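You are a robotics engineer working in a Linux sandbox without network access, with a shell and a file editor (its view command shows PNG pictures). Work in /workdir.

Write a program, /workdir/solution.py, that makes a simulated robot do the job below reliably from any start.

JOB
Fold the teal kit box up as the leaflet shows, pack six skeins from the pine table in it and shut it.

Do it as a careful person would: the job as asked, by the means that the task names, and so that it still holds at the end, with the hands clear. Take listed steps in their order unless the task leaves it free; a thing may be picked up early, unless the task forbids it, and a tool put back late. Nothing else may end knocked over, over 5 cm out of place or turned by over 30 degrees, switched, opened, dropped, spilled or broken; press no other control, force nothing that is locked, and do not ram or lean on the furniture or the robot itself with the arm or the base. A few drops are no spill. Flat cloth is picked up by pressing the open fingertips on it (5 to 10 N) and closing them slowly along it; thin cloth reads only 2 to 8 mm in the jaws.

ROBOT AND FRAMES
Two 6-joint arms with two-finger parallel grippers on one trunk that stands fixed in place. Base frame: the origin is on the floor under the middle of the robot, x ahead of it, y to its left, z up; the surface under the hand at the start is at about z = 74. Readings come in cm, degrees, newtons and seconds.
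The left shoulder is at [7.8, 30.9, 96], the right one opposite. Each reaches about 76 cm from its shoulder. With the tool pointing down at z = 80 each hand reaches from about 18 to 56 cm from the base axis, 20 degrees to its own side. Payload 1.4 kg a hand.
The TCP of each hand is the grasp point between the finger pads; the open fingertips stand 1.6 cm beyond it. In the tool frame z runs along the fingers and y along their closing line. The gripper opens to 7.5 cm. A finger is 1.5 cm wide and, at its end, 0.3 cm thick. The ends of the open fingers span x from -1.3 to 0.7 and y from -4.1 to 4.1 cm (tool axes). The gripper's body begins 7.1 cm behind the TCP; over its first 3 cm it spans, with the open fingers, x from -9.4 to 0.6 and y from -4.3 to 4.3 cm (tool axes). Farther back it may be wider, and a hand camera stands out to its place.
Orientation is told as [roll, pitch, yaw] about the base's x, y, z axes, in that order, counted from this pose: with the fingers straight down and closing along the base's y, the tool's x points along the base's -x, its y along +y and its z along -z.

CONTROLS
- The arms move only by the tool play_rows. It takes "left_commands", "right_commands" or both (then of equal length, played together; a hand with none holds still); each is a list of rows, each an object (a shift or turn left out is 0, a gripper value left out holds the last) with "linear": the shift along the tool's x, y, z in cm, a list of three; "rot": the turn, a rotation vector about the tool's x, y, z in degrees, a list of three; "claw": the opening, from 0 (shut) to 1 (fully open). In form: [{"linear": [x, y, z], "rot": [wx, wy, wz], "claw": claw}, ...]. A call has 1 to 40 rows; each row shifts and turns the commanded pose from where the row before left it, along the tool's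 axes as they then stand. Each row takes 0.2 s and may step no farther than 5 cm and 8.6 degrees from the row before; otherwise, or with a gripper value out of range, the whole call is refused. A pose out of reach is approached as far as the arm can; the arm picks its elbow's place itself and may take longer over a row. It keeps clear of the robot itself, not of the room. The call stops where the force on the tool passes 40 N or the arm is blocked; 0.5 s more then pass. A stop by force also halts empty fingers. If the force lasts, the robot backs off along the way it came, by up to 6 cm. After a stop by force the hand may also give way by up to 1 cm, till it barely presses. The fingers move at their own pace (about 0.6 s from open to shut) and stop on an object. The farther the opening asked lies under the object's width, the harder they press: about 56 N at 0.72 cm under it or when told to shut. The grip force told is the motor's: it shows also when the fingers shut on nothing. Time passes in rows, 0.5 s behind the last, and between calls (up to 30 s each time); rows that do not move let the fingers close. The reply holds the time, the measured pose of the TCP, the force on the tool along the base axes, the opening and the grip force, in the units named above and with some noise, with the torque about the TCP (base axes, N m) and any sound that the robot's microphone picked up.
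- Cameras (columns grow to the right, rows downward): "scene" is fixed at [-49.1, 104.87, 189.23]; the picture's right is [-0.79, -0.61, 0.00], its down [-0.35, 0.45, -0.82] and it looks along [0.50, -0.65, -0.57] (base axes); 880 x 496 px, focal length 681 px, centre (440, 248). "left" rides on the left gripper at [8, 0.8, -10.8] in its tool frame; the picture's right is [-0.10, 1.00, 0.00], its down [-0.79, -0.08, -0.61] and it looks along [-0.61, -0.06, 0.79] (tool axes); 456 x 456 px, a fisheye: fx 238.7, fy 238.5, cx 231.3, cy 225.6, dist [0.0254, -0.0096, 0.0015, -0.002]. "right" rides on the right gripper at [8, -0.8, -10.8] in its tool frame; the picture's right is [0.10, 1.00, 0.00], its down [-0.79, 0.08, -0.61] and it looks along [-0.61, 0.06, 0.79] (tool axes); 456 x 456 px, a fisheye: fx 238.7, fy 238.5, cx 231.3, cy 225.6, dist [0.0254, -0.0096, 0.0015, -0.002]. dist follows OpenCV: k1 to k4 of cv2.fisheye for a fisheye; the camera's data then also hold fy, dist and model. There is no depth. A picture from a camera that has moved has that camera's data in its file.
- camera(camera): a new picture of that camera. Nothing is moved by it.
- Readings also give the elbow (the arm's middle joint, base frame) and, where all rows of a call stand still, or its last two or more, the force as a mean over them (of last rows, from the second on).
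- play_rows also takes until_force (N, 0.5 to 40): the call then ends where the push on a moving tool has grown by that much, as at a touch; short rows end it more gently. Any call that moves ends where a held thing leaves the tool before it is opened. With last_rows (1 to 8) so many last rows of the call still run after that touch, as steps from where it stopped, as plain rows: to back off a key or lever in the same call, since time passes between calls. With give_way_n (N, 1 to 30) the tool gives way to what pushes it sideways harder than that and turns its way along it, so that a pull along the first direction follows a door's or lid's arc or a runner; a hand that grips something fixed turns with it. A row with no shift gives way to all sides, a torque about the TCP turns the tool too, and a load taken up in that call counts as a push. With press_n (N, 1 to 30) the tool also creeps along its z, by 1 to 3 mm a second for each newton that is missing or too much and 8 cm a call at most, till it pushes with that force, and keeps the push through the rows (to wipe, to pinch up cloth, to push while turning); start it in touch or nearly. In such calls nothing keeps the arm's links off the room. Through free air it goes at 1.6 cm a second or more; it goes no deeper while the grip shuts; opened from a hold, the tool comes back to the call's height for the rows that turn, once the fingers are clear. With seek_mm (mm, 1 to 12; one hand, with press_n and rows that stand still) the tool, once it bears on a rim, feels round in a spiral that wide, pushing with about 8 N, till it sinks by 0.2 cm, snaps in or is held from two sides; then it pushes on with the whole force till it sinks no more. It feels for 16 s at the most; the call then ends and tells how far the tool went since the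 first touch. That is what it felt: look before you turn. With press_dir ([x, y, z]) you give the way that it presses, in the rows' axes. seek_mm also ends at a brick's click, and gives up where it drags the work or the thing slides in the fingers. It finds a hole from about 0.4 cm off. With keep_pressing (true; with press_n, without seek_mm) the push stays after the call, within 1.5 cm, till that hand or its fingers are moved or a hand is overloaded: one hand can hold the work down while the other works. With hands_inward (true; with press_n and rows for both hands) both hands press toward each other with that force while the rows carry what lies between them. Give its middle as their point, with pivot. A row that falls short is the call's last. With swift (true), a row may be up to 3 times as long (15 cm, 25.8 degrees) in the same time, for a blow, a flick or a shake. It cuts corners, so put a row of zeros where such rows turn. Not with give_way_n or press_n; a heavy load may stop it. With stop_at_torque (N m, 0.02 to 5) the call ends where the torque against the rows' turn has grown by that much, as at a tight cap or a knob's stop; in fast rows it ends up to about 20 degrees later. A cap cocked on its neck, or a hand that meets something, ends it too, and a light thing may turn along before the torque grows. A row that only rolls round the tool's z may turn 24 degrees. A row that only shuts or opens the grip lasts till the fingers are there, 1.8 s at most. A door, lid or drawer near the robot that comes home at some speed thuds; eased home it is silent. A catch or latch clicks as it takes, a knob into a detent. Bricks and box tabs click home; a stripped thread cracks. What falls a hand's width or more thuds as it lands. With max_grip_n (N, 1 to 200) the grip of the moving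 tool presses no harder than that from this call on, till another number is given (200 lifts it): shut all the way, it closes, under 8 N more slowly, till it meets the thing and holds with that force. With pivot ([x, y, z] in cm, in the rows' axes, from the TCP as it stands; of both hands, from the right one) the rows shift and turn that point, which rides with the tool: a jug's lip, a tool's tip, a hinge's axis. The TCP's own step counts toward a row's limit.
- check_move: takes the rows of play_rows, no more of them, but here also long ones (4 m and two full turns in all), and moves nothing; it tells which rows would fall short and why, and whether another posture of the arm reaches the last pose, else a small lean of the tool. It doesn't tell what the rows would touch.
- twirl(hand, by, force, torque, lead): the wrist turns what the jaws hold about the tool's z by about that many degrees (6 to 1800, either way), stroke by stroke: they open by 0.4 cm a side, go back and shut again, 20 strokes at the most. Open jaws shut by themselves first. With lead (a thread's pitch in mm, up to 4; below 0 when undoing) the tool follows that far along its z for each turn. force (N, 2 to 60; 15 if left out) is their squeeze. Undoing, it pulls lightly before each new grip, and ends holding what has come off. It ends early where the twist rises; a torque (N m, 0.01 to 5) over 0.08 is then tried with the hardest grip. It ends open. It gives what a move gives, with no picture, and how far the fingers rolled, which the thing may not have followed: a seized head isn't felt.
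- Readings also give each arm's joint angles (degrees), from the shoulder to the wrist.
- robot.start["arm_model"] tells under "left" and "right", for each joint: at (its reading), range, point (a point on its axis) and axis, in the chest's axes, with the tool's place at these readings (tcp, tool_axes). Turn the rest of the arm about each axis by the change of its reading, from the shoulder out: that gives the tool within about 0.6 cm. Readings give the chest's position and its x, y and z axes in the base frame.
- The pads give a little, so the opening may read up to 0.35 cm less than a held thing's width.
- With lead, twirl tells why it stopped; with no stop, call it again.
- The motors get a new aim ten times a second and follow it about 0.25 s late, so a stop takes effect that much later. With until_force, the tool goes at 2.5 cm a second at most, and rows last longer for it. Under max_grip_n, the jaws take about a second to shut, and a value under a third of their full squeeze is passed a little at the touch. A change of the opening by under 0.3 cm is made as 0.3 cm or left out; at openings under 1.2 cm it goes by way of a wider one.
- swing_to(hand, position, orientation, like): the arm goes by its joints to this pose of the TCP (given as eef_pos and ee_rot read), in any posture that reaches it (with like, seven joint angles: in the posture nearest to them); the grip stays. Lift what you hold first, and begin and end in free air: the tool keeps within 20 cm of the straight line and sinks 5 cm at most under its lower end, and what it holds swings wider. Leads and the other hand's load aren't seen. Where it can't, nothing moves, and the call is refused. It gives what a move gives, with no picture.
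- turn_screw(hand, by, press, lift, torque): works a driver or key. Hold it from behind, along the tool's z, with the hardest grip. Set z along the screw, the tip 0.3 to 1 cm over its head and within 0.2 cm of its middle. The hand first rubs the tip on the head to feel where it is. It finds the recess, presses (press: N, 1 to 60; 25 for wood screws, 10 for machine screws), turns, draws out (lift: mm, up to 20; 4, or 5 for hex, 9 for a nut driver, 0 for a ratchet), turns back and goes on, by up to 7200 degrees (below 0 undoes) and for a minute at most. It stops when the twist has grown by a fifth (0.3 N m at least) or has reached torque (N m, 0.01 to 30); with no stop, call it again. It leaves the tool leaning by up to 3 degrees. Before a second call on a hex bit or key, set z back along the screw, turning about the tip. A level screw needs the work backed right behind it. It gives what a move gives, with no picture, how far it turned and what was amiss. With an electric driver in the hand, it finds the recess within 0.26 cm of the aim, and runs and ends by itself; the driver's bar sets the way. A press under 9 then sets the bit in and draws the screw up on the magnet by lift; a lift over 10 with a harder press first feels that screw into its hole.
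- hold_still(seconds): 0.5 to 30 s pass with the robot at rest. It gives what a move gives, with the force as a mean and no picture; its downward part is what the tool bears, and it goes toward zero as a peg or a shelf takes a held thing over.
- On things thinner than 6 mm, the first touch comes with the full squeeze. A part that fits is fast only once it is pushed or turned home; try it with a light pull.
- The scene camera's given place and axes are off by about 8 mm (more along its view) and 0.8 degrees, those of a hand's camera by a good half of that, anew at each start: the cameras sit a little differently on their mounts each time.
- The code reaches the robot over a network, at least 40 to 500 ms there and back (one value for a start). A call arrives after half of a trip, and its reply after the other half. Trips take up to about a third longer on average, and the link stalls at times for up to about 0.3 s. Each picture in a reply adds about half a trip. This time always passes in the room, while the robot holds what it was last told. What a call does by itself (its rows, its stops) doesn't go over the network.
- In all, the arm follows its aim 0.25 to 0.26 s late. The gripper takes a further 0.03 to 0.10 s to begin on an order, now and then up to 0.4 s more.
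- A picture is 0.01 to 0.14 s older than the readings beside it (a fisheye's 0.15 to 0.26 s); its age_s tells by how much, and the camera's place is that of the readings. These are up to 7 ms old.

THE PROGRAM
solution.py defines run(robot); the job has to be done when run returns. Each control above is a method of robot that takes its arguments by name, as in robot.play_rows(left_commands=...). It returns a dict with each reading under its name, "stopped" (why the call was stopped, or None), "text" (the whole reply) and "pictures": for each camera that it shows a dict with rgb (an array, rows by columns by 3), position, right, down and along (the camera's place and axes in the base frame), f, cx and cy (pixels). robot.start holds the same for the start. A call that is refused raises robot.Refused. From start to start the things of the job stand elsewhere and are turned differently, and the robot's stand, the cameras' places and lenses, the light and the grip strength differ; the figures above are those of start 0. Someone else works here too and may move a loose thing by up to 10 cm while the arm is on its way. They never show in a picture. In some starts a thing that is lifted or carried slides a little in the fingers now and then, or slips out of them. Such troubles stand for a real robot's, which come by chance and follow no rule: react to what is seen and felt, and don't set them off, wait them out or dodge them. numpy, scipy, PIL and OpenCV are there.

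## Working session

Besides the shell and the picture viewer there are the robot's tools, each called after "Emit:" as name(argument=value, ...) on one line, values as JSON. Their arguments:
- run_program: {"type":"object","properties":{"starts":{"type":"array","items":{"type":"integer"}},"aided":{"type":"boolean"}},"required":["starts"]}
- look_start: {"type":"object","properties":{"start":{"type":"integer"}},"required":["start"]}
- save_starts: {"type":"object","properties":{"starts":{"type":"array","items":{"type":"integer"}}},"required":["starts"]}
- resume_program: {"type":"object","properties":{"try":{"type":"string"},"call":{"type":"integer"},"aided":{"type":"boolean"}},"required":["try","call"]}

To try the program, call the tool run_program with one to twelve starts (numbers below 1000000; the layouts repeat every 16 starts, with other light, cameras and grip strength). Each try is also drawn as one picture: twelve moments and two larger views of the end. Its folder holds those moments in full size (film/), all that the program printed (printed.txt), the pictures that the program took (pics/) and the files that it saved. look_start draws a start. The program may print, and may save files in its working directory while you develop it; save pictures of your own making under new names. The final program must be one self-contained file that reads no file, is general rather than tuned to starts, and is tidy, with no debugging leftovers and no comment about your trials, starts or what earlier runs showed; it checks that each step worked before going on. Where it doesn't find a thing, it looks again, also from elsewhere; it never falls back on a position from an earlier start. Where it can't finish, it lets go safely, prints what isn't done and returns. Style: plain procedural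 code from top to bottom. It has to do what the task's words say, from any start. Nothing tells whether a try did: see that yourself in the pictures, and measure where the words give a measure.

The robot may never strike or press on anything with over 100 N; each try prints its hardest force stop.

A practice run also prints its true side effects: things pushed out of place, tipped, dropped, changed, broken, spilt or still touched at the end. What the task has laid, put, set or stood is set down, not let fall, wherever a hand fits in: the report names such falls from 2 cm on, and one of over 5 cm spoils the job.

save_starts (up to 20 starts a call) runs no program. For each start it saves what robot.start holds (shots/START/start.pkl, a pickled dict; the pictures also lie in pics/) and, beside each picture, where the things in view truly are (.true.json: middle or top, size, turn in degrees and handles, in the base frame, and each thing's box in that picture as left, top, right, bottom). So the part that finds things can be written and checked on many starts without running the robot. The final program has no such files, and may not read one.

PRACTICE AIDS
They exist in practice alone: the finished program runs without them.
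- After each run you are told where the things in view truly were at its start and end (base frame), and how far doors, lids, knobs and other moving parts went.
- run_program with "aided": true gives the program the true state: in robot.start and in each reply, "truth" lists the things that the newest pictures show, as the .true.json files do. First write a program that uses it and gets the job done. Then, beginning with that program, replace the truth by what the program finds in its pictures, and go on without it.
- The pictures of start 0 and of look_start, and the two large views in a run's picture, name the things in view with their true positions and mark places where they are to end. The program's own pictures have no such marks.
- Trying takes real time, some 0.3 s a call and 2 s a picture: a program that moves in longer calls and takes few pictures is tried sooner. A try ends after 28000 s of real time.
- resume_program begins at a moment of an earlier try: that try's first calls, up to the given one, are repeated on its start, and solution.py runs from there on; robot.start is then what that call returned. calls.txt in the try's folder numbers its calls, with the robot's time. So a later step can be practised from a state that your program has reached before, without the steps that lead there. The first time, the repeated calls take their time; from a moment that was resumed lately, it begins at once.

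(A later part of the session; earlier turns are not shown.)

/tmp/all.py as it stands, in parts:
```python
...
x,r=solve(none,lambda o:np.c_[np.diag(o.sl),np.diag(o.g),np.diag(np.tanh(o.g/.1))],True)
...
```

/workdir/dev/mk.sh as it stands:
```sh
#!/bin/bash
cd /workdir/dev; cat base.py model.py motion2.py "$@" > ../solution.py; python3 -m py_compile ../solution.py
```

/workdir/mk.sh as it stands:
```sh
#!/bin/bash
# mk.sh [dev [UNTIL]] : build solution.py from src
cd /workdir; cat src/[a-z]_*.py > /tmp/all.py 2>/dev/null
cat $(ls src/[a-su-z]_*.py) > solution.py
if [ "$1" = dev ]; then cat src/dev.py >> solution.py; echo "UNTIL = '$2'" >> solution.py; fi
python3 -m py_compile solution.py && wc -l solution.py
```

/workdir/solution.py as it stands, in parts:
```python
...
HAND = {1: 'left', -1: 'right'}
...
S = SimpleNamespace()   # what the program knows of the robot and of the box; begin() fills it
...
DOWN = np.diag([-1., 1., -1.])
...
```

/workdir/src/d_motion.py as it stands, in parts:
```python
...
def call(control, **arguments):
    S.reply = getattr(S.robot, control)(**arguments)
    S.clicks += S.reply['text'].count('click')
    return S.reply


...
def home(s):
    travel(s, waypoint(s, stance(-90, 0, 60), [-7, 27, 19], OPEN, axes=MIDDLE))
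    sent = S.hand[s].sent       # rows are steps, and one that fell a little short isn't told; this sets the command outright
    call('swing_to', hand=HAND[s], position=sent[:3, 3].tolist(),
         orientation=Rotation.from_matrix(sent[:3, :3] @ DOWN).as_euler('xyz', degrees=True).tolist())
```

Emit:
resume_program(try="090_start65", call=566, aided=true)

```text
start 65: the program ran to its end; ended at 1439 s after 279 calls; force stops 0; side effects: none; picture: runs/091_start65/film.png
truly, at the start (base frame, cm): teal kit box middle [37.3, -3.4, 74.1], turned -81.0 degrees; skein middle [36.5, 20.0, 75.3], turned -168.0 degrees; teal kit box inside top [37.4, -3.4, 74.3], turned -81.0 degrees; skein middle [45.1, 20.4, 75.3], turned -124.0 degrees; skein middle [57.9, 20.7, 75.3], turned -76.0 degrees; skein middle [52.0, -22.5, 75.3], turned 23.0 degrees; skein middle [36.9, -27.2, 75.3], turned -85.0 degrees; skein middle [44.2, -25.5, 75.3], turned -23.0 degrees; leaf pair middle [32.5, 52.4, 79.5], turned 0.0 degrees; leaf pair middle [32.5, 47.2, 79.5], turned 0.0 degrees; leaf pair middle [32.5, 57.6, 79.5], turned 0.0 degrees; leaf pair middle [32.5, 42.0, 79.5], turned 0.0 degrees; leaf stand middle [32.5, 47.2, 75.5], turned -90.0 degrees; teal kit box right side middle [39.1, -15.3, 74.1], turned to 0.0 degrees (shut 90.0, open 0.0); teal kit box right front ear middle [29.7, -16.7, 74.1], turned to -0.0 degrees (shut 90.0, open 0.0); leaf pair middle [32.5, 36.8, 79.5], turned 0.0 degrees
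truly, at the end (base frame, cm): teal kit box middle [34.4, -0.1, 74.1], turned -90.0 degrees; skein middle [32.3, -6.6, 75.6], turned -172.0 degrees; teal kit box inside top [34.6, -0.1, 74.3], turned -90.0 degrees; skein middle [31.6, 5.9, 75.6], turned -125.0 degrees; skein middle [37.0, 5.7, 75.6], turned -77.0 degrees; skein middle [37.2, -6.1, 75.6], turned -23.0 degrees; skein middle [37.1, -0.4, 75.6], turned -84.0 degrees; skein middle [32.1, -0.5, 75.6], turned 22.0 degrees; leaf pair middle [32.5, 36.8, 79.5], turned 0.0 degrees; leaf pair middle [32.5, 42.0, 79.5], turned 0.0 degrees; teal kit box right side middle [34.4, -9.8, 76.5], turned to 89.3 degrees (shut 90.0, open 0.0); teal kit box left side middle [34.5, 9.5, 76.5], turned to 89.8 degrees (shut 90.0, open 0.0); leaf pair middle [32.5, 47.2, 79.5], turned 0.0 degrees; teal kit box right lid wing middle [48.6, -9.3, 83.1], turned to 93.1 degrees (shut 90.0, open 0.0); teal kit box left lid wing middle [48.6, 9.0, 83.1], turned to 91.2 degrees (shut 90.0, open 0.0); teal kit box right back ear middle [41.0, -7.2, 76.5], turned to 88.9 degrees (shut 90.0, open 0.0)
truly, parts that move: teal kit box right side turns from 90 (shut) to 0 (open) degrees: 0 at the start, 0 to 160.2 on the way, 89.3 at the end; teal kit box right front ear turns from 90 (shut) to 0 (open) degrees: -0 at the start, -76.8 to 151 on the way, 89.6 at the end; teal kit box right back ear turns from 90 (shut) to 0 (open) degrees: 0 at the start, -76.8 to 151.1 on the way, 88.9 at the end; teal kit box front wall turns from 90 (shut) to 0 (open) degrees: -0 at the start, -0 to 90.6 on the way, 89.4 at the end; teal kit box wall top turns from 90 (shut) to 0 (open) degrees: -0 at the start, -0 to 98.3 on the way, 81.7 at the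 end; teal kit box left side turns from 90 (shut) to 0 (open) degrees: 0 at the start, 0 to 160.1 on the way, 89.8 at the end; teal kit box left front ear turns from 90 (shut) to 0 (open) degrees: -0 at the start, -76.5 to 150.7 on the way, 89.6 at the end; teal kit box left back ear turns from 90 (shut) to 0 (open) degrees: 0 at the start, -76.4 to 151.4 on the way, 89.1 at the end
```

```bash
cd /workdir; grep -E "MARK|GRASP|INSIDE|BACKOFF|TEXT|SKEINS|slide:|box [0-9]" runs/091_start65/log.txt | cut -c1-200
```

```text
570 take_front:1342<slide R -6.63,7.08,2.89 e-0.3,0.1,-0.1 F-0,2,4 o1.2 | box 31.5,0.1,74.1,0.0,0.0 
571 grip:598<take_front:1343 R -6.63,7.09,2.89 e-0.3,0.1,-0.1 F-0,2,3 o0.9 | box 31.5,0.1,74.2,-1.0,0.0 inner=98
572 slide:1363<work R -3.47,7.41,2.92 e-0.2,0.2,-0.1 F0,-1,-0 o0.9 | box 34.7,-0.2,74.2,-1.0,0.0 
573 release_front:1354<slide R -6.32,7.07,10.14 e0.0,0.1,0.1 F-0,1,1 o3.5 | box 34.7,-0.3,74.1,-1.0,0.0 inner=97
   INSIDE true
   SKEINS 29.7,24.0 36.8,24.0 36.9,-27.5 43.7,23.8 44.1,-25.8 51.7,-22.7
   GRASP 44.1,23.8,74.0 7.5,20.0,0.0
612 grip:598<release_skein:944 L 3.00,5.91,1.52 e-0.2,0.2,0.1 F0,-0,-1 o5.6 | box 34.7,0.1,74.1,-1.0,0.0 
   INSIDE 2.8,5.7,0.0 true 2.5,5.7,0.2,0.0
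   SKEINS 29.6,24.0 36.7,24.0 36.9,-27.5 44.1,-25.7 51.8,-22.7
   GRASP 52.0,-22.7,74.0 7.5,20.0,0.0
   BACKOFF Mishap('no skein in the jaws')
   INSIDE 2.8,5.7,0.2 true 2.5,5.7,0.2,0.0
   SKEINS 29.7,24.1 36.7,24.0 36.9,-27.5 44.1,-25.8 54.9,-15.1
   GRASP 44.3,-25.7,74.0 7.5,20.0,0.0
674 grip:598<release_skein:944 R 3.16,5.71,1.56 e0.0,0.0,0.1 F0,-0,-1 o5.6 | box 34.7,-0.2,74.1,-1.0,0.0 
   INSIDE 2.9,-5.8,0.0 2.5,5.9,0.0 true 2.5,5.9,0.2,0.0 2.7,-5.8,0.2,0.0
   SKEINS 29.6,24.1 36.7,24.0 36.9,-27.5 54.9,-15.0
   GRASP 37.1,-27.5,74.0 7.5,20.0,0.0
   INSIDE 2.8,-6.0,0.1 2.8,-0.3,0.1 2.6,5.8,0.0 true 2.5,5.9,0.2,0.0 2.6,-5.9,0.2,0.0 2.6,-0.2,0.2,0.0
   SKEINS 29.7,24.1 36.7,24.0 55.0,-14.9
   GRASP 36.9,23.9,74.0 7.5,20.0,0.0
738 grip:598<release_skein:944 L -2.29,5.85,1.72 e-0.1,0.2,0.3 F0,-0,-2 o5.7 | box 34.6,0.0,74.1,-1.0,0.0 
   INSIDE -2.5,6.0,-0.0 2.8,5.8,-0.0 3.0,-0.3,-0.1 2.9,-6.1,-0.2 true -2.8,6.1,0.2,0.0 2.5,5.8,0.2,0.0 2.6,-5.9,0.2,0.0 2.6,-0.3,0.2,0.0
   SKEINS 29.7,24.0 55.0,-15.0
   GRASP 29.7,24.0,74.0 7.5,6.7,0.0
   INSIDE -2.5,6.0,-0.1 -1.9,-5.6,-0.2 2.8,5.8,-0.1 2.9,-0.3,-0.1 2.9,-6.1,-0.1 true -2.1,-5.4,0.2,0.0 -2.8,6.1,0.2,0.0 2.5,5.8,0.2,0.0 2.7,-5.9,0.2,0.0 2.6,-0.3,0.2,0.0
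   SKEINS 54.9,-14.9
800 grip:598<take_front:1343 R -6.61,6.99,2.94 e-0.3,-0.0,-0.1 F-0,1,1 o0.9 | box 34.5,0.0,74.1,-1.0,0.0 sR=89 inner=98 back=42
801 slide:1363<work R -6.25,3.52,2.96 e-0.0,0.0,-0.0 F0,-0,-1 o0.9 | box 34.9,3.5,74.2,-1.0,0.0 
802 release_front:1354<slide R -6.22,7.04,10.14 e0.1,0.0,0.1 F0,-0,-1 o3.5 | box 34.9,3.5,74.1,-1.0,0.0 rim=82 inner=97
   GRASP 55.3,-14.9,74.0 7.5,20.0,0.0
830 slide:1363<work R -6.79,10.92,2.87 e-0.3,0.2,-0.1 F-0,1,2 o0.9 | box 34.4,-0.1,74.2,0.0,0.0 
831 release_front:1354<slide R -6.33,7.05,10.10 e0.0,0.0,0.1 F-0,0,1 o3.5 | box 34.4,-0.1,74.1,0.0,0.0 inner=97
   INSIDE -2.0,-6.5,0.1 -2.3,-0.4,0.1 -2.9,6.0,0.1 2.9,-5.9,0.1 2.7,-0.2,0.1 2.5,5.9,0.1 true -2.1,-6.5,0.2,0.0 -2.8,6.0,0.2,0.0 2.6,5.8,0.2,0.0 2.8,-6.0,0.2,0.0 2.7,-0.3,0.2,0.0 -2.3,-0.4,0.2,0.0
MARK pack call 845 time 1438.6 | sR=89 beR=90 feR=90 sL=90 feL=90 beL=89 back=42 front=89 rim=82 inner=97 wR=93 wL=91 flap=54
```

View /workdir/runs/091_start65/film.png

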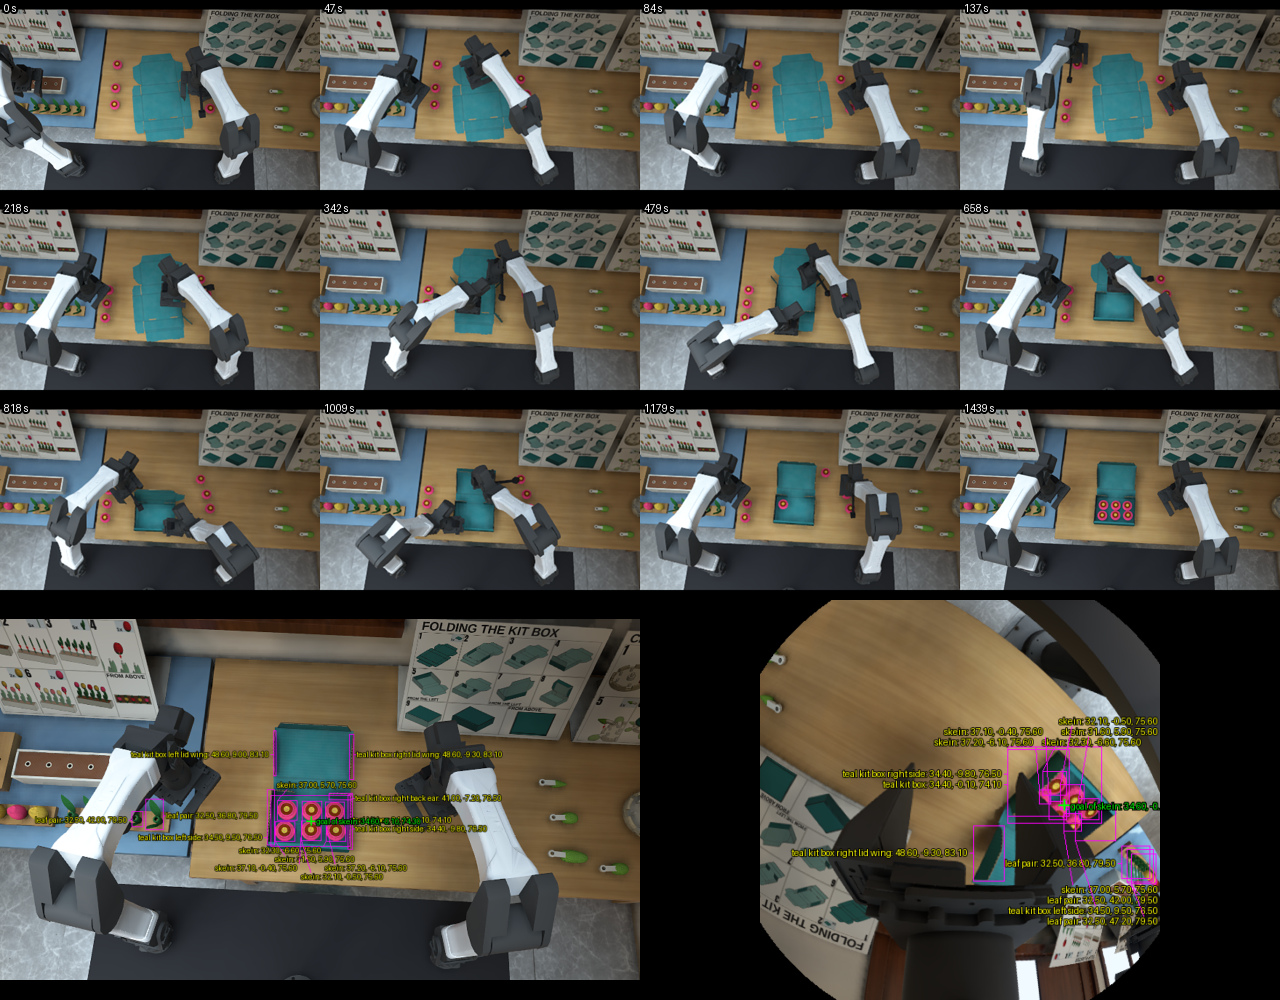

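```bash
cd /workdir; cat src/c_vision.py src/g_walls.py
```

```text
# ------------------------------------------------------------------ pictures

def make_view(picture, gain=1):
    """A picture with what the searches need of it: how teal it is, and where it shows card, wood, skeins or other things."""
    rgb = cv2.GaussianBlur(np.float32(picture['rgb'] * gain), (0, 0), .6)
    red, green, blue = np.moveaxis(rgb, -1, 0)
    level = rgb.mean(-1) + 12
    teal = (green + blue) / 2 - red
    card = (green - red > .27 * level) & (blue - green < .45 * teal + 4) & (blue > red - 2)
    wood = (red - blue > .4 * level) & (green - blue > .35 * (red - blue)) & (red > .95 * green)
    wool = red - green > .75 * level
    core = binary_fill_holes(wool) & ~wool & wood
    wood &= ~core & (level > .42 * np.median(level[wood]))
    other = cv2.morphologyEx((~card & ~wood).astype(np.uint8), cv2.MORPH_OPEN, cv2.getStructuringElement(cv2.MORPH_ELLIPSE, (11, 11)))
    axes = np.array([picture['right'], picture['down'], picture['along']]).T
    return SimpleNamespace(rgb=rgb, teal=teal, card=card, wood=wood, other=cv2.dilate(other, np.ones((3, 3))) > 0,
                           red=wool | core, core=core, pink=(red - green > .6 * level) & (blue - green > .08 * level),
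                           pose=frame(Rotation.from_matrix(axes).as_matrix(), picture['position']), dist=picture['dist'],
                           focal=np.array([picture['f'], picture['fy']]), centre=np.array([picture['cx'], picture['cy']]))


def distortion(view, angle):
    return 1 + sum(k * angle ** (2 * n + 2) for n, k in enumerate(view.dist))


def pixels(view, camera, points):
    """Where a camera with this frame shows the points."""
    p = apply(inv(camera), points)
    off = np.hypot(p[..., 0], p[..., 1]) + 1e-9
    angle = np.minimum(np.arctan2(off, p[..., 2]), 1.5)
    return p[..., :2] * (angle * distortion(view, angle) / off)[..., None] * view.focal + view.centre


def rays(view, camera, uv):
    xy = (uv - view.centre) / view.focal
    angle = bent = np.linalg.norm(xy, axis=-1) + 1e-9
    for _ in range(5):
        angle = bent / distortion(view, angle)
    return np.concatenate([xy * (np.sin(angle) / bent)[..., None], np.cos(angle)[..., None]], -1) @ camera[:3, :3].T


def lookup(image, uv, order=0, outside=0):
    return map_coordinates(image, [uv[..., 1], uv[..., 0]], order=order, cval=outside)


def expected_edges(view, camera, angles, panels=None):
    """The points where a camera (in box axes) should see a teal face end, with their pixels and the way out in the picture."""
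    pick = slice(None) if panels is None else np.isin(EDGES.panel, panels)
    panel, point, cut = EDGES.panel[pick], EDGES.point[pick].copy(), EDGES.cut[pick]
    frames, eye = panel_frames(angles), camera[:3, 3]
    out, up = placed(frames, panel, EDGES.normal[pick], 0), frames[panel, :3, 2]
    top = np.sum((eye - placed(frames, panel, point)) * up, 1) > CARD / 2
    point[:, 2] = CARD * top
    place = placed(frames, panel, point)
    far = np.linalg.norm(place - eye, axis=1)
    across = unit(np.cross(np.cross(out, up), place - eye))
    across *= np.sign(np.sum(across * out, 1))[:, None]
    cut_width = np.maximum(np.sum(across * up, 1) * np.where(top, -CARD, CARD), 0)
    pixel = far / view.focal[0]
    hidden = card_distance(frames, eye, place - .1 * out, panel) < far - .3
    backed = np.isfinite(card_distance(frames, eye, place + across * (cut_width + 2.5 * pixel)[:, None], panel))
    uv = pixels(view, camera, place)
    along = unit(pixels(view, camera, place + .05 * np.cross(out, up)) - uv)
    way = np.column_stack([along[:, 1], -along[:, 0]])
    way *= np.sign(np.sum((pixels(view, camera, place + .05 * across) - uv) * way, 1))[:, None]
    use = ~hidden & (~backed | cut & (cut_width > .7 * pixel)) & np.all((uv > 4) & (uv < len(view.teal) - 5), 1)
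    return SimpleNamespace(panel=panel[use], point=point[use], uv=uv[use], way=way[use], backed=backed[use])


def find_edges(view, edges, span):
    """How far out from each expected point the teal ends, within span pixels, and how clearly (0 for not at all, up to 1)."""
    steps = np.arange(-span - 3, span + 3.1, .5)
    uv = edges.uv[:, None] + edges.way[:, None] * steps[:, None]
    teal = lookup(view.teal, uv, 1)
    fall = teal[:, 4:-8] - teal[:, 8:-4]
    clear = fall / np.maximum(teal[:, 1:-11], 12) * lookup(view.card, uv[:, 1:-11])
    clear *= ~lookup(view.other, uv[:, 12:], outside=1) & (edges.backed[:, None] | ~lookup(view.card, uv[:, 12:]))
    peak = np.pad((fall[:, 1:-1] >= fall[:, :-2]) & (fall[:, 1:-1] > fall[:, 2:]), ((0, 0), (1, 1)))
    clear = np.clip(clear * peak / np.where(edges.backed, .5, .9)[:, None], 0, 1)
    best = np.argmax(clear / (1 + (steps[6:-6] / span) ** 2), 1)
    rows = np.arange(len(best))
    before, at, after = (fall[rows, np.clip(best + k, 0, fall.shape[1] - 1)] for k in (-1, 0, 1))
    return steps[best + 6] + .25 * (before - after) / np.minimum(before - 2 * at + after, -1e-6), clear[rows, best]


def judge_faces(view, camera, angles):
    """For each point of FACES how much speaks for card there, and how much against: wood, or a skein that the lid should hide."""
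    uv = pixels(view, camera, placed(panel_frames(angles), FACES.panel, FACES.point))
    plain_lid = (FACES.panel == INDEX['lid']) & (np.abs(FACES.point[:, 1]) > 4.2)       # its middle bears a red print
    return np.array([lookup(view.card, uv), lookup(view.wood, uv) + 2 * (lookup(view.red, uv) & plain_lid)])


def fit_card(view, camera, angles, doubt, spans, free=(), panels=None):
    """Fit the card to a picture.

    camera is the first guess of the camera in box axes, angles that of the creases, of which the free ones may change.
    doubt tells how far off the guess may be: the box by a shift and a turn, then the camera by a shift and a turn.
    """
    prior = np.r_[doubt[0], doubt[0], doubt[1], [doubt[2]] * 3, [doubt[3]] * 3, [10.] * len(free)]

    def unpack(v):
        box = frame(rot(Z * v[2]), [v[0], v[1], 0])
        return box, inv(box) @ camera @ nudge(v[3:9]), {**angles, **{n: angles.get(n, 0) + d for n, d in zip(free, v[9:])}}

    def offsets(v):
        _, eye, creases = unpack(v)
        uv = pixels(view, eye, placed(panel_frames(creases), edges.panel, edges.point))
        return np.sum((uv - edges.uv) * edges.way, 1)

    v = np.zeros(len(prior))
    for span in spans:
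        edges = expected_edges(view, *unpack(v)[1:], panels)
        found, clear = find_edges(view, edges, span)
        slopes = np.column_stack([offsets(v + step) * 100 for step in np.eye(len(v)) / 100])
        weight, change = (clear > .35) * clear * np.where(edges.backed, .4, 1) / max(1, span / 4) ** 2, np.zeros(len(v))
        for width in span * np.array([1, .6, .4, .3, .25]):
            share = weight / (1 + ((found - slopes @ change) / width) ** 2) ** 2
            firmness = slopes.T @ (slopes * share[:, None]) + np.diag(prior ** -2.)
            change = np.linalg.solve(firmness, slopes.T @ (share * found) - v / prior ** 2)
        v = v + change
    box, eye, creases = unpack(v)
    matched = (clear > .35) & (np.abs(found - slopes @ change) < 1.2)
    seen = ~lookup(view.other, edges.uv + 3 * edges.way) & ~lookup(view.other, edges.uv - 3 * edges.way)
    spread = np.sqrt(np.diag(np.linalg.inv(firmness)))
    right, wrong = judge_faces(view, eye, creases)[:, slice(None) if panels is None else np.isin(FACES.panel, panels)].sum(1)
    return SimpleNamespace(box=box, camera=eye, angles=creases, matched=matched.sum(), share=(matched & seen).sum() / max(seen.sum(), 1),
                           astray=wrong / max(right, 1), spread=spread[:3], unsure=dict(zip(free, spread[9:])))


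def search_box(view, camera, angles, shift, turn):
    """The move of the box along the table, within these bounds, that best puts card on teal and its surroundings on wood."""
    frames, eye = panel_frames(angles), camera[:3, 3]
    inside = placed(frames, FACES.panel, FACES.point)[::2]
    grid = np.array([(x, y, 0) for x in np.arange(-24, 36, 2.) for y in np.arange(-22, 23, 2.)])
    clear = np.isinf(card_distance(frames, eye, grid))
    near = np.linalg.norm(grid[:, None, :2] - inside[:, :2], axis=2).min(1) < 5
    points, signs = np.r_[inside, grid[clear & near]], np.r_[np.ones(len(inside)), -np.ones(np.sum(clear & near))]
    evidence = view.card.astype(np.float32) - view.wood
    best = np.zeros(3)
    for reach, step, swing, stride in ((shift, 1.5, turn, 6), (1.5, .5, 6, 2)):
        shifts = best[:2] + np.mgrid[-reach:reach + .01:step, -reach:reach + .01:step].reshape(2, -1).T
        tries = []
        for angle in best[2] + np.arange(-swing, swing + 1, stride):
            moved = (points @ rot(Z * angle).T)[None] + np.pad(shifts, ((0, 0), (0, 1)))[:, None]
            scores = lookup(evidence, pixels(view, camera, moved)) @ signs
            tries.append((scores.max(), *shifts[scores.argmax()], angle))
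        best = np.array(max(tries)[1:])
    return frame(rot(Z * best[2]), [best[0], best[1], 0])


def agreement(view, camera, angles):
    """How well the card, with the creases at these angles, agrees with a picture: by its edges, and by its faces."""
    edges = expected_edges(view, camera, angles)
    seen = ~lookup(view.other, edges.uv)
    return np.sum((find_edges(view, edges, 2)[1] - .3)[seen]) - judge_faces(view, camera, angles)[1].sum()


MAP_STEP = .25
MAP = np.moveaxis(np.mgrid[10:90:MAP_STEP, -60:50:MAP_STEP, TABLE:TABLE + 1], 0, -1)[:, :, 0]
SKEIN_RADIUS, SKEIN_HEIGHT = 2.4, 2.7


def on_map(image, points):
    """The values of a map of the table at these points."""
    return lookup(image, (np.asarray(points)[..., 1::-1] - MAP[0, 0, 1::-1]) / MAP_STEP, 1)


def skeins_in(view, camera, floor=0.):
    """The middles of the skeins that a picture shows whole, if they lie at this height over the table."""
    uv = pixels(view, camera, MAP + Z * (floor + SKEIN_HEIGHT / 2))
    wool = (lookup(view.red.astype(np.float32), uv, 1) > .5).astype(np.uint8)
    for outline in cv2.findContours(wool, cv2.RETR_EXTERNAL, cv2.CHAIN_APPROX_SIMPLE)[0]:
        single = cv2.minEnclosingCircle(outline)[1] * MAP_STEP < 1.8 * SKEIN_RADIUS
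        cv2.fillPoly(wool, [cv2.convexHull(outline) if single else outline], 1)
    pink, depth, found = lookup(view.pink, uv), distance_transform_edt(wool) * MAP_STEP, []
    while depth.max() > .85 * SKEIN_RADIUS:
        radius = depth.max()
        off = np.linalg.norm(MAP - MAP[np.unravel_index(depth.argmax(), depth.shape)], axis=-1)
        core = np.maximum(depth - radius + .5, 0) * (off < SKEIN_RADIUS)
        if radius < 1.35 * SKEIN_RADIUS and pink[off < SKEIN_RADIUS].mean() > .35:
            found.append(np.tensordot(core, MAP, 2) / core.sum())
        depth[off < 1.5 * SKEIN_RADIUS] = 0
    return found


def cores_in(view):
    """The pixels of the yellow cores in the skeins' tops."""
    _, _, stats, middles = cv2.connectedComponentsWithStats(np.uint8(view.core))
    return middles[1:][stats[1:, cv2.CC_STAT_AREA] > 40]
# ------------------------------------------------------------------ sides and ears

def hold_floor(s, x, y, force, turn=(-90, 30, 90)):
    """Hold the box down with shut fingertips on its floor; gives the waypoint of that."""
    def at(z, down=0.):
        return waypoint(s, stance(*turn), [x, y, z], push=-down * Z)

    travel(s, at(11))
    confirm_place(s)
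    go(s, at(4), at(1.2))
    go(s, at(-.1, 2), speed=2.5)
    go(s, at(-.1, force))
    return S.hand[s].goal


def bend_side(s):
    """Lift a side wall by its edge, get a finger under it and bend it over till it will spring back upright."""
    def tip(y, z, lean=40, push=(0, 0)):
        return waypoint(s, stance(-90, lean, 90), [0, y, z], OPEN, 1, (0, *push))

    def on_wall(angle, radius, inward, onward):
        return tip(9.65 + radius * cosd(angle), radius * sind(angle) - .3, 40,
                   (-inward * cosd(angle) - onward * sind(angle), onward * cosd(angle) - inward * sind(angle)))

    def lift(*steps):
        """The pad rubs the wall's edge up, while the other hand keeps the blank from sliding."""
        move({s: [tip(9.35 + 4.7 * cosd(angle), 4.7 * sind(angle) - .42, 8, (-inward, up)) for angle, inward, up in steps],
              -s: [SimpleNamespace(**{**vars(hold), 'push': hold.push + .55 * inward * s * S.box[:3, 1]}) for _, inward, _ in steps]}, speed=4)

    def pry():
        """A try that slips off still leaves the edge a little raised, which gives the next one more hold."""
        for _ in range(4):
            go(s, tip(15.5, 1.5, 8))
            go(s, tip(15.2, -.3, 8, (0, -1)), speed=4)
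            lift((0, 2, -1), (0, 10, -1))
            lift((2, 10, 1), (5, 10, 2.5), (10, 10, 3), (15, 10, 3.5), (22, 10, 3), (30, 9, 2.5), (38, 8, 2), (45, 7, 2))
            if fingertip(s)[1] > 9.3:
                wait(2)
                return lift((30, 3, 1), (20, 0, 0))
            lift((60, 0, 4))
            go(s, tip(15.5, 4.5, 8))
        raise Mishap('the side wall slips off the finger')

    now = S.angles.get(('side', s), 0)
    hold = hold_floor(-s, 0, 4, 22)
    if now < 15:
        travel(s, tip(15.5, 9, 8))
        confirm_place(s)
        pry()
        go(s, tip(15.5, 1.2, 20))
    elif now < 30:
        travel(s, tip(15.5, 9))
    if now < 30:
        go(s, tip(15.5, .6))
        go(s, tip(13.6, .6), on_wall(20, 3.9, 1, 3), on_wall(35, 3.8, 1, 4), on_wall(50, 3.7, 1, 4), speed=6)
        now = 65
    else:
        travel(s, tip(12.5 + 4.7 * cosd(now), 10))
        go(s, tip(12 + 4.7 * cosd(now), 3.7 * sind(now) - .3))
    go(s, *[on_wall(angle, 3.7, 0, 4) for angle in np.linspace(now, 132, 6)], on_wall(140, 3.7, 0, 8), speed=8)
    force = 8
    while fingertip(s)[2] > 1.35 and force < 20:
        force += np.clip(5 * (fingertip(s)[2] - 1.3), .8, 3)
        go(s, on_wall(153, 3.7, 0, force), speed=5)
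    wait(7)
    go(s, *[on_wall(angle, 3.7, 0, 0) for angle in (140, 120, 70)], tip(13, 9, 20), speed=10)
    let_go(-s)


def fold_side(s):
    rests = {('side', s): 94, ('front ear', s): -42, ('back ear', s): -42}
    work(f'the {HAND[s]} side is not up', lambda: bend_side(s), lambda: folded(s, rests, 84), 4)


def at_ear(s, end, angle, gap=0., height=2.5, radius=3.2, finger=0, off=0.):
    """The waypoint with the jaws across an ear, the front one if `end` is -1 and the back one if it is 1."""
    along = np.array([end * cosd(angle), -sind(angle), 0])
    point = [end * 6.55, 9.75, height] + radius * along + off * np.array([end * sind(angle), cosd(angle), 0])
    return waypoint(s, stance(spin=angle - 180 if end < 0 else -angle), point, gap, finger)


def twist_ear(s, end, first):
    """Pinch an ear, turn it in beyond its place and ease it back."""
    go(s, at_ear(s, end, first, .6), speed=5)
    grip(s)
    go(s, *[at_ear(s, end, angle) for angle in np.linspace(first, 151, 11)], speed=8)
    wait(6)
    go(s, *[at_ear(s, end, angle) for angle in np.linspace(151, 89, 5)], speed=8)
    rise(s, 9, 3)


def bend_front_ear(s):
    """The wrist can't turn all the way with the ear, so one finger first sweeps it part of the way."""
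    def outside(angle, gap, height=2.5, off=1.7):
        point = [-6.55 - 4 * cosd(angle) - off * sind(angle), 9.75 - 4 * sind(angle) + off * cosd(angle), height]
        return waypoint(s, stance(spin=-140), point, gap, -1)

    now = S.angles.get(('front ear', s), 0)
    hold_floor(-s, 4.5, 4, 15)
    if now < 30:
        travel(s, outside(now, OPEN, 9))
        go(s, outside(now, OPEN))
        go(s, outside(now / 2, 5, off=.3), outside(20, 3, off=.2), speed=5)
    else:
        now = max(now, 40)
        travel(s, at_ear(s, -1, now, 4, 9))
        go(s, at_ear(s, -1, now, 4))
    twist_ear(s, -1, max(now, 40))
    let_go(-s)


def fold_ear(s, name, bend):
    work(f'the {HAND[s]} {name} is not folded in', lambda: bend(s), lambda: folded(s, {(name, s): 89}, 85.5))
    S.angles.update({(name, s): 89, ('side', s): 89.5})
```

```bash
cd /workdir; ./mk.sh; python3 - <<'E'
import ast,re,collections
t=open('solution.py').read(); m=ast.parse(t)
names=[n.name for n in ast.walk(m) if isinstance(n,(ast.FunctionDef,ast.ClassDef))]
for n in m.body:
    if isinstance(n,ast.Assign):
        names+=[x.id for x in ast.walk(n.targets[0]) if isinstance(x,ast.Name)]
    if isinstance(n,(ast.Import,ast.ImportFrom)): names+=[a.asname or a.name for a in n.names]
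print('unused', [n for n in names if len(re.findall(r'\b'+n+r'\b',t))<2])
print('longest', max(map(len,t.split('\n'))))
print([l for l in t.split('\n') if re.search(r'print|open\(|truth|pickle|start ?\d|run ?\d|TODO',l)])
top=[n.name for n in m.body if isinstance(n,ast.FunctionDef)]
print('dups',[k for k,v in collections.Counter(top).items() if v>1])
E
python3 -m pyflakes solution.py 2>&1 | head; python3 -m pycodestyle --max-line-length=150 solution.py 2>&1 | head; grep -n -B3 -A2 '^# ---' solution.py | grep -c '^[0-9]*-$'
```

```text
1778 solution.py
unused ['run']
longest 148
["    plain_lid = (FACES.panel == INDEX['lid']) & (np.abs(FACES.point[:, 1]) > 4.2)       # its middle bears a red print", "            print(f'Stopped: {reason}. Not done: ' + ', '.join(name for _, name in STEPS[k:]) + '.')"]
dups []
python3.13: No module named pyflakes
python3.13: No module named pycodestyle
44
```

```bash
cd /workdir; grep -l Refused runs/0[7-9]*/log.txt | head -3; python3 - <<'E'
import glob,re
for p in sorted(glob.glob('src/[a-su-z]_*.py')):
    t=open(p).read().strip('\n')+'\n'
    open(p,'w').write(t if 'a_geo' in p else '\n\n'+t)
p='src/d_motion.py'; t=open(p).read()
old="""    call('swing_to', hand=HAND[s], position=sent[:3, 3].tolist(),
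         orientation=Rotation.from_matrix(sent[:3, :3] @ DOWN).as_euler('xyz', degrees=True).tolist())
"""
new="""    with suppress(S.robot.Refused):
        call('swing_to', hand=HAND[s], position=sent[:3, 3].tolist(),
             orientation=Rotation.from_matrix(sent[:3, :3] @ DOWN).as_euler('xyz', degrees=True).tolist())
"""
assert old in t; open(p,'w').write(t.replace(old,new))
E
./mk.sh; grep -n -B3 '^# ---' solution.py | cut -c1-60 | head -60; mkdir -p final; cp solution.py final/v1.py; rm -rf src_091; cp -r src src_091
```

```text
1784 solution.py
28-    """A step has gone wrong in a way that another try ma
29-
30-
31:# -------------------------------------------------------
--
89-    return frame(A[:3, :3] @ rot(turn * share), A[:3, 3] 
90-
91-
92:# -------------------------------------------------------
--
141-    return frame(turn @ DOWN, reply[HAND[s] + '_eef_pos'
142-
143-
144:# ------------------------------------------------------
--
248-    return np.where(hit, far, np.inf).min(1)
249-
250-
251:# ------------------------------------------------------
--
439-    return middles[1:][stats[1:, cv2.CC_STAT_AREA] > 40]
440-
441-
442:# ------------------------------------------------------
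--
636-             orientation=Rotation.from_matrix(sent[:3, :
637-
638-
639:# ------------------------------------------------------
--
842-    return [top - Z * SKEIN_HEIGHT for top in found if i
843-
844-
845:# ------------------------------------------------------
--
878-    raise GiveUp(what)
879-
880-
881:# ------------------------------------------------------
--
949-    rise(s, 9)
950-
951-
952:# ------------------------------------------------------
--
1064-    bring(s, slide, goal)
1065-
1066-
1067:# -----------------------------------------------------
--
1180-    S.angles.update({(name, s): 89, ('side', s): 89.5})
1181-
1182-
1183:# -----------------------------------------------------
--
1323-    S.angles.update(front=89.5, rim=80, inner=99)
1324-
1325-
1326:# -----------------------------------------------------
--
```

Emit:
run_program(starts=[1000,1001,1002,1003,1004,1005,1006,1007,1008,1009,1010,1011], aided=false)

```text
start 1000: the program ran to its end; ended at 1419 s after 772 calls; force stops 0; side effects: none; picture: runs/092_start1000/film.png
truly, at the start (base frame, cm): teal kit box middle [36.8, -2.6, 74.1], turned -85.0 degrees; skein middle [54.0, 17.4, 75.3], turned -85.0 degrees; teal kit box inside top [37.0, -2.6, 74.3], turned -85.0 degrees; skein middle [35.5, -32.7, 75.3], turned -12.0 degrees; skein middle [46.3, -30.7, 75.3], turned 2.0 degrees; skein middle [27.8, -30.8, 75.3], turned -63.0 degrees; skein middle [44.5, 14.6, 75.4], turned -140.0 degrees; skein middle [35.1, 17.0, 75.3], turned -178.0 degrees; leaf pair middle [27.5, 42.2, 79.5], turned 0.0 degrees; leaf pair middle [27.5, 47.4, 79.5], turned 0.0 degrees; leaf pair middle [27.5, 37.0, 79.5], turned 0.0 degrees; leaf pair middle [27.5, 52.6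, 79.5], turned 0.0 degrees; leaf stand middle [27.5, 42.2, 75.5], turned -90.0 degrees; leaf pair middle [27.5, 31.8, 79.5], turned 0.0 degrees; white planter middle [39.5, 54.5, 76.7], turned -90.0 degrees; teal kit box right front ear middle [28.5, -15.5, 74.1], turned to -0.0 degrees (shut 90.0, open 0.0)
truly, at the end (base frame, cm): teal kit box inside top [34.1, 0.7, 74.3], turned -91.0 degrees; leaf pair middle [27.5, 31.8, 79.5], turned 0.0 degrees; leaf pair middle [27.5, 37.0, 79.5], turned 0.0 degrees; leaf pair middle [27.5, 42.2, 79.5], turned 0.0 degrees; teal kit box left side middle [34.1, 10.4, 76.5], turned to 89.7 degrees (shut 90.0, open 0.0); teal kit box left lid wing middle [34.6, 9.7, 76.8], turned to 95.4 degrees (shut 90.0, open 0.0); leaf stand middle [27.5, 42.2, 75.5], turned -90.0 degrees; teal kit box right side middle [33.7, -9.0, 76.5], turned to 89.7 degrees (shut 90.0, open 0.0); leaf pair middle [27.5, 47.4, 79.5], turned 0.0 degrees; teal kit box wall top middle [27.3, 0.8, 78.9], turned to 81.0 degrees (shut 90.0, open 0.0); leaf pair middle [27.5, 52.6, 79.5], turned 0.0 degrees; teal kit box lid middle [34.6, 0.7, 78.5], turned to 95.2 degrees (shut 90.0, open 0.0); teal kit box inner wall middle [27.7, 0.8, 76.6], turned to 98.1 degrees (shut 90.0, open 0.0); teal kit box front wall middle [27.0, 0.9, 76.5], turned to 89.5 degrees (shut 90.0, open 0.0); teal kit box lid flap middle [28.1, 0.8, 76.3], turned to 84.5 degrees (shut 90.0, open 0.0); teal kit box back wall middle [40.9, 0.5, 76.5], turned to 87.7 degrees (shut 90.0, open 0.0)
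truly, parts that move: teal kit box right front ear turns from 90 (shut) to 0 (open) degrees: -0 at the start, -77.1 to 151 on the way, 89.6 at the end; teal kit box left side turns from 90 (shut) to 0 (open) degrees: -0 at the start, -0 to 159.8 on the way, 89.7 at the end; teal kit box left front ear turns from 90 (shut) to 0 (open) degrees: -0 at the start, -75.5 to 150.8 on the way, 89.6 at the end; teal kit box right side turns from 90 (shut) to 0 (open) degrees: 0 at the start, 0 to 160.3 on the way, 89.7 at the end; teal kit box left back ear turns from 90 (shut) to 0 (open) degrees: -0 at the start, -75.4 to 151.3 on the way, 89.4 at the end; teal kit box back wall turns from 90 (shut) to 0 (open) degrees: 0 at the start, -0.9 to 90.5 on the way, 87.7 at the end; teal kit box front wall turns from 90 (shut) to 0 (open) degrees: -0 at the start, -0 to 90.6 on the way, 89.5 at the end; teal kit box left lid wing turns from 90 (shut) to 0 (open) degrees: 0 at the start, -1 to 162.5 on the way, 95.4 at the end

start 1001: the program ran to its end; ended at 1367 s after 827 calls; force stops 0; side effects: none; picture: runs/092_start1001/film.png
truly, at the start (base frame, cm): teal kit box middle [46.7, -0.7, 74.1], turned -90.0 degrees; skein middle [46.6, 21.4, 75.3], turned -173.0 degrees; teal kit box inside top [46.8, -0.7, 74.3], turned -90.0 degrees; skein middle [35.9, -21.1, 75.3], turned -96.0 degrees; skein middle [64.6, 22.0, 75.3], turned -119.0 degrees; skein middle [41.5, -27.6, 75.3], turned 1.0 degrees; skein middle [54.9, 18.9, 75.3], turned -139.0 degrees; skein middle [49.8, -30.9, 75.3], turned 54.0 degrees; leaf pair middle [37.5, 52.4, 79.5], turned 0.0 degrees; leaf pair middle [37.5, 47.2, 79.5], turned 0.0 degrees; leaf pair middle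 [37.5, 57.6, 79.5], turned 0.0 degrees; leaf pair middle [37.5, 42.0, 79.5], turned 0.0 degrees; leaf stand middle [37.5, 47.2, 75.5], turned -90.0 degrees; leaf pair middle [37.5, 36.8, 79.5], turned 0.0 degrees; teal kit box right front ear middle [37.2, -12.8, 74.1], turned to -0.0 degrees (shut 90.0, open 0.0); white planter middle [49.5, 59.5, 76.7], turned -90.0 degrees
truly, at the end (base frame, cm): teal kit box inside top [34.1, 1.6, 74.3], turned -92.0 degrees; leaf pair middle [37.5, 36.8, 79.5], turned 0.0 degrees; leaf pair middle [37.5, 42.0, 79.5], turned 0.0 degrees; teal kit box left side middle [34.2, 11.3, 76.5], turned to 89.6 degrees (shut 90.0, open 0.0); teal kit box left lid wing middle [34.7, 10.7, 76.8], turned to 93.2 degrees (shut 90.0, open 0.0); teal kit box right side middle [33.6, -8.1, 76.5], turned to 89.6 degrees (shut 90.0, open 0.0); teal kit box right lid wing middle [34.1, -7.6, 76.8], turned to 90.3 degrees (shut 90.0, open 0.0); leaf pair middle [37.5, 47.2, 79.5], turned 0.0 degrees; leaf stand middle [37.5, 47.2, 75.5], turned -90.0 degrees; teal kit box wall top middle [27.3, 1.8, 78.9], turned to 81.2 degrees (shut 90.0, open 0.0); teal kit box lid middle [34.6, 1.6, 78.6], turned to 94.8 degrees (shut 90.0, open 0.0); teal kit box inner wall middle [27.7, 1.8, 76.6], turned to 97.8 degrees (shut 90.0, open 0.0); leaf pair middle [37.5, 52.4, 79.5], turned 0.0 degrees; teal kit box lid flap middle [28.1, 1.8, 76.4], turned to 84.9 degrees (shut 90.0, open 0.0); teal kit box front wall middle [27.0, 1.8, 76.5], turned to 89.5 degrees (shut 90.0, open 0.0); teal kit box back wall middle [40.9, 1.4, 76.5], turned to 87.5 degrees (shut 90.0, open 0.0)
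truly, parts that move: teal kit box right front ear turns from 90 (shut) to 0 (open) degrees: -0 at the start, -74.9 to 150.8 on the way, 89.6 at the end; teal kit box left front ear turns from 90 (shut) to 0 (open) degrees: -0 at the start, -75.9 to 150.5 on the way, 89.6 at the end; teal kit box inner wall turns from 90 (shut) to 0 (open) degrees: -0 at the start, -0 to 109.5 on the way, 97.8 at the end; teal kit box wall top turns from 90 (shut) to 0 (open) degrees: -0 at the start, -0.2 to 98.1 on the way, 81.2 at the end; teal kit box front wall turns from 90 (shut) to 0 (open) degrees: -0 at the start, -0 to 90.6 on the way, 89.5 at the end; teal kit box right side turns from 90 (shut) to 0 (open) degrees: 0 at the start, 0 to 159.6 on the way, 89.6 at the end; teal kit box left side turns from 90 (shut) to 0 (open) degrees: 0 at the start, 0 to 160 on the way, 89.6 at the end; teal kit box left back ear turns from 90 (shut) to 0 (open) degrees: 0 at the start, -75.9 to 151.8 on the way, 89.4 at the end

start 1002: the program ran to its end; ended at 1384 s after 748 calls; force stops 0; side effects: none; picture: runs/092_start1002/film.png
truly, at the start (base frame, cm): teal kit box middle [31.9, 6.9, 74.1], turned -95.0 degrees; skein middle [36.8, -20.1, 75.3], turned -7.0 degrees; teal kit box inside top [32.1, 6.9, 74.3], turned -95.0 degrees; skein middle [44.7, -22.2, 75.3], turned 25.0 degrees; skein middle [36.6, 27.1, 75.3], turned 170.0 degrees; skein middle [44.9, 26.3, 75.3], turned -143.0 degrees; skein middle [55.1, 25.4, 75.3], turned -120.0 degrees; skein middle [21.8, -16.5, 75.3], turned -42.0 degrees; leaf pair middle [27.5, 47.0, 79.5], turned 0.0 degrees; leaf pair middle [27.5, 52.2, 79.5], turned 0.0 degrees; leaf pair middle [27.5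, 41.8, 79.5], turned 0.0 degrees; teal kit box right side middle [30.8, -5.0, 74.1], turned to 0.0 degrees (shut 90.0, open 0.0); leaf pair middle [27.5, 57.4, 79.5], turned 0.0 degrees; teal kit box right back ear middle [40.0, -5.9, 74.1], turned to 0.0 degrees (shut 90.0, open 0.0); leaf stand middle [27.5, 52.2, 75.5], turned -90.0 degrees; teal kit box right front ear middle [21.3, -4.1, 74.1], turned to -0.0 degrees (shut 90.0, open 0.0)
truly, at the end (base frame, cm): teal kit box middle [34.1, 1.4, 74.1], turned -91.0 degrees; teal kit box inside top [34.2, 1.4, 74.3], turned -91.0 degrees; leaf pair middle [27.5, 41.8, 79.5], turned 0.0 degrees; teal kit box left side middle [34.2, 11.0, 76.5], turned to 90.7 degrees (shut 90.0, open 0.0); teal kit box left lid wing middle [34.7, 10.4, 76.9], turned to 94.9 degrees (shut 90.0, open 0.0); teal kit box right side middle [33.9, -8.3, 76.5], turned to 90.1 degrees (shut 90.0, open 0.0); teal kit box right lid wing middle [34.4, -7.7, 76.9], turned to 95.2 degrees (shut 90.0, open 0.0); leaf pair middle [27.5, 47.0, 79.5], turned 0.0 degrees; teal kit box wall top middle [27.5, 1.5, 78.9], turned to 81.8 degrees (shut 90.0, open 0.0); teal kit box lid middle [34.8, 1.4, 78.7], turned to 94.3 degrees (shut 90.0, open 0.0); leaf pair middle [27.5, 52.2, 79.5], turned 0.0 degrees; teal kit box inner wall middle [27.9, 1.5, 76.6], turned to 97.3 degrees (shut 90.0, open 0.0); teal kit box lid flap middle [28.3, 1.5, 76.5], turned to 85.4 degrees (shut 90.0, open 0.0); teal kit box front wall middle [27.1, 1.5, 76.5], turned to 89.4 degrees (shut 90.0, open 0.0); leaf stand middle [27.5, 52.2, 75.5], turned -90.0 degrees; teal kit box back wall middle [41.1, 1.3, 76.5], turned to 87.4 degrees (shut 90.0, open 0.0)
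truly, parts that move: teal kit box right side turns from 90 (shut) to 0 (open) degrees: 0 at the start, 0 to 160.1 on the way, 90.1 at the end; teal kit box right back ear turns from 90 (shut) to 0 (open) degrees: 0 at the start, -76.3 to 151 on the way, 89.4 at the end; teal kit box right front ear turns from 90 (shut) to 0 (open) degrees: -0 at the start, -76.3 to 151 on the way, 89.6 at the end; teal kit box left side turns from 90 (shut) to 0 (open) degrees: 0 at the start, 0 to 160.1 on the way, 90.7 at the end; teal kit box left front ear turns from 90 (shut) to 0 (open) degrees: -0 at the start, -76.3 to 150.7 on the way, 89.6 at the end; teal kit box left back ear turns from 90 (shut) to 0 (open) degrees: 0 at the start, -76.3 to 151.2 on the way, 89.4 at the end; teal kit box front wall turns from 90 (shut) to 0 (open) degrees: -0 at the start, -0 to 90.6 on the way, 89.4 at the end; teal kit box left lid wing turns from 90 (shut) to 0 (open) degrees: 0 at the start, -1.5 to 161.4 on the way, 94.9 at the end

start 1003: the program ran to its end; ended at 1282 s after 779 calls; force stops 0; side effects: none; picture: runs/092_start1003/film.png
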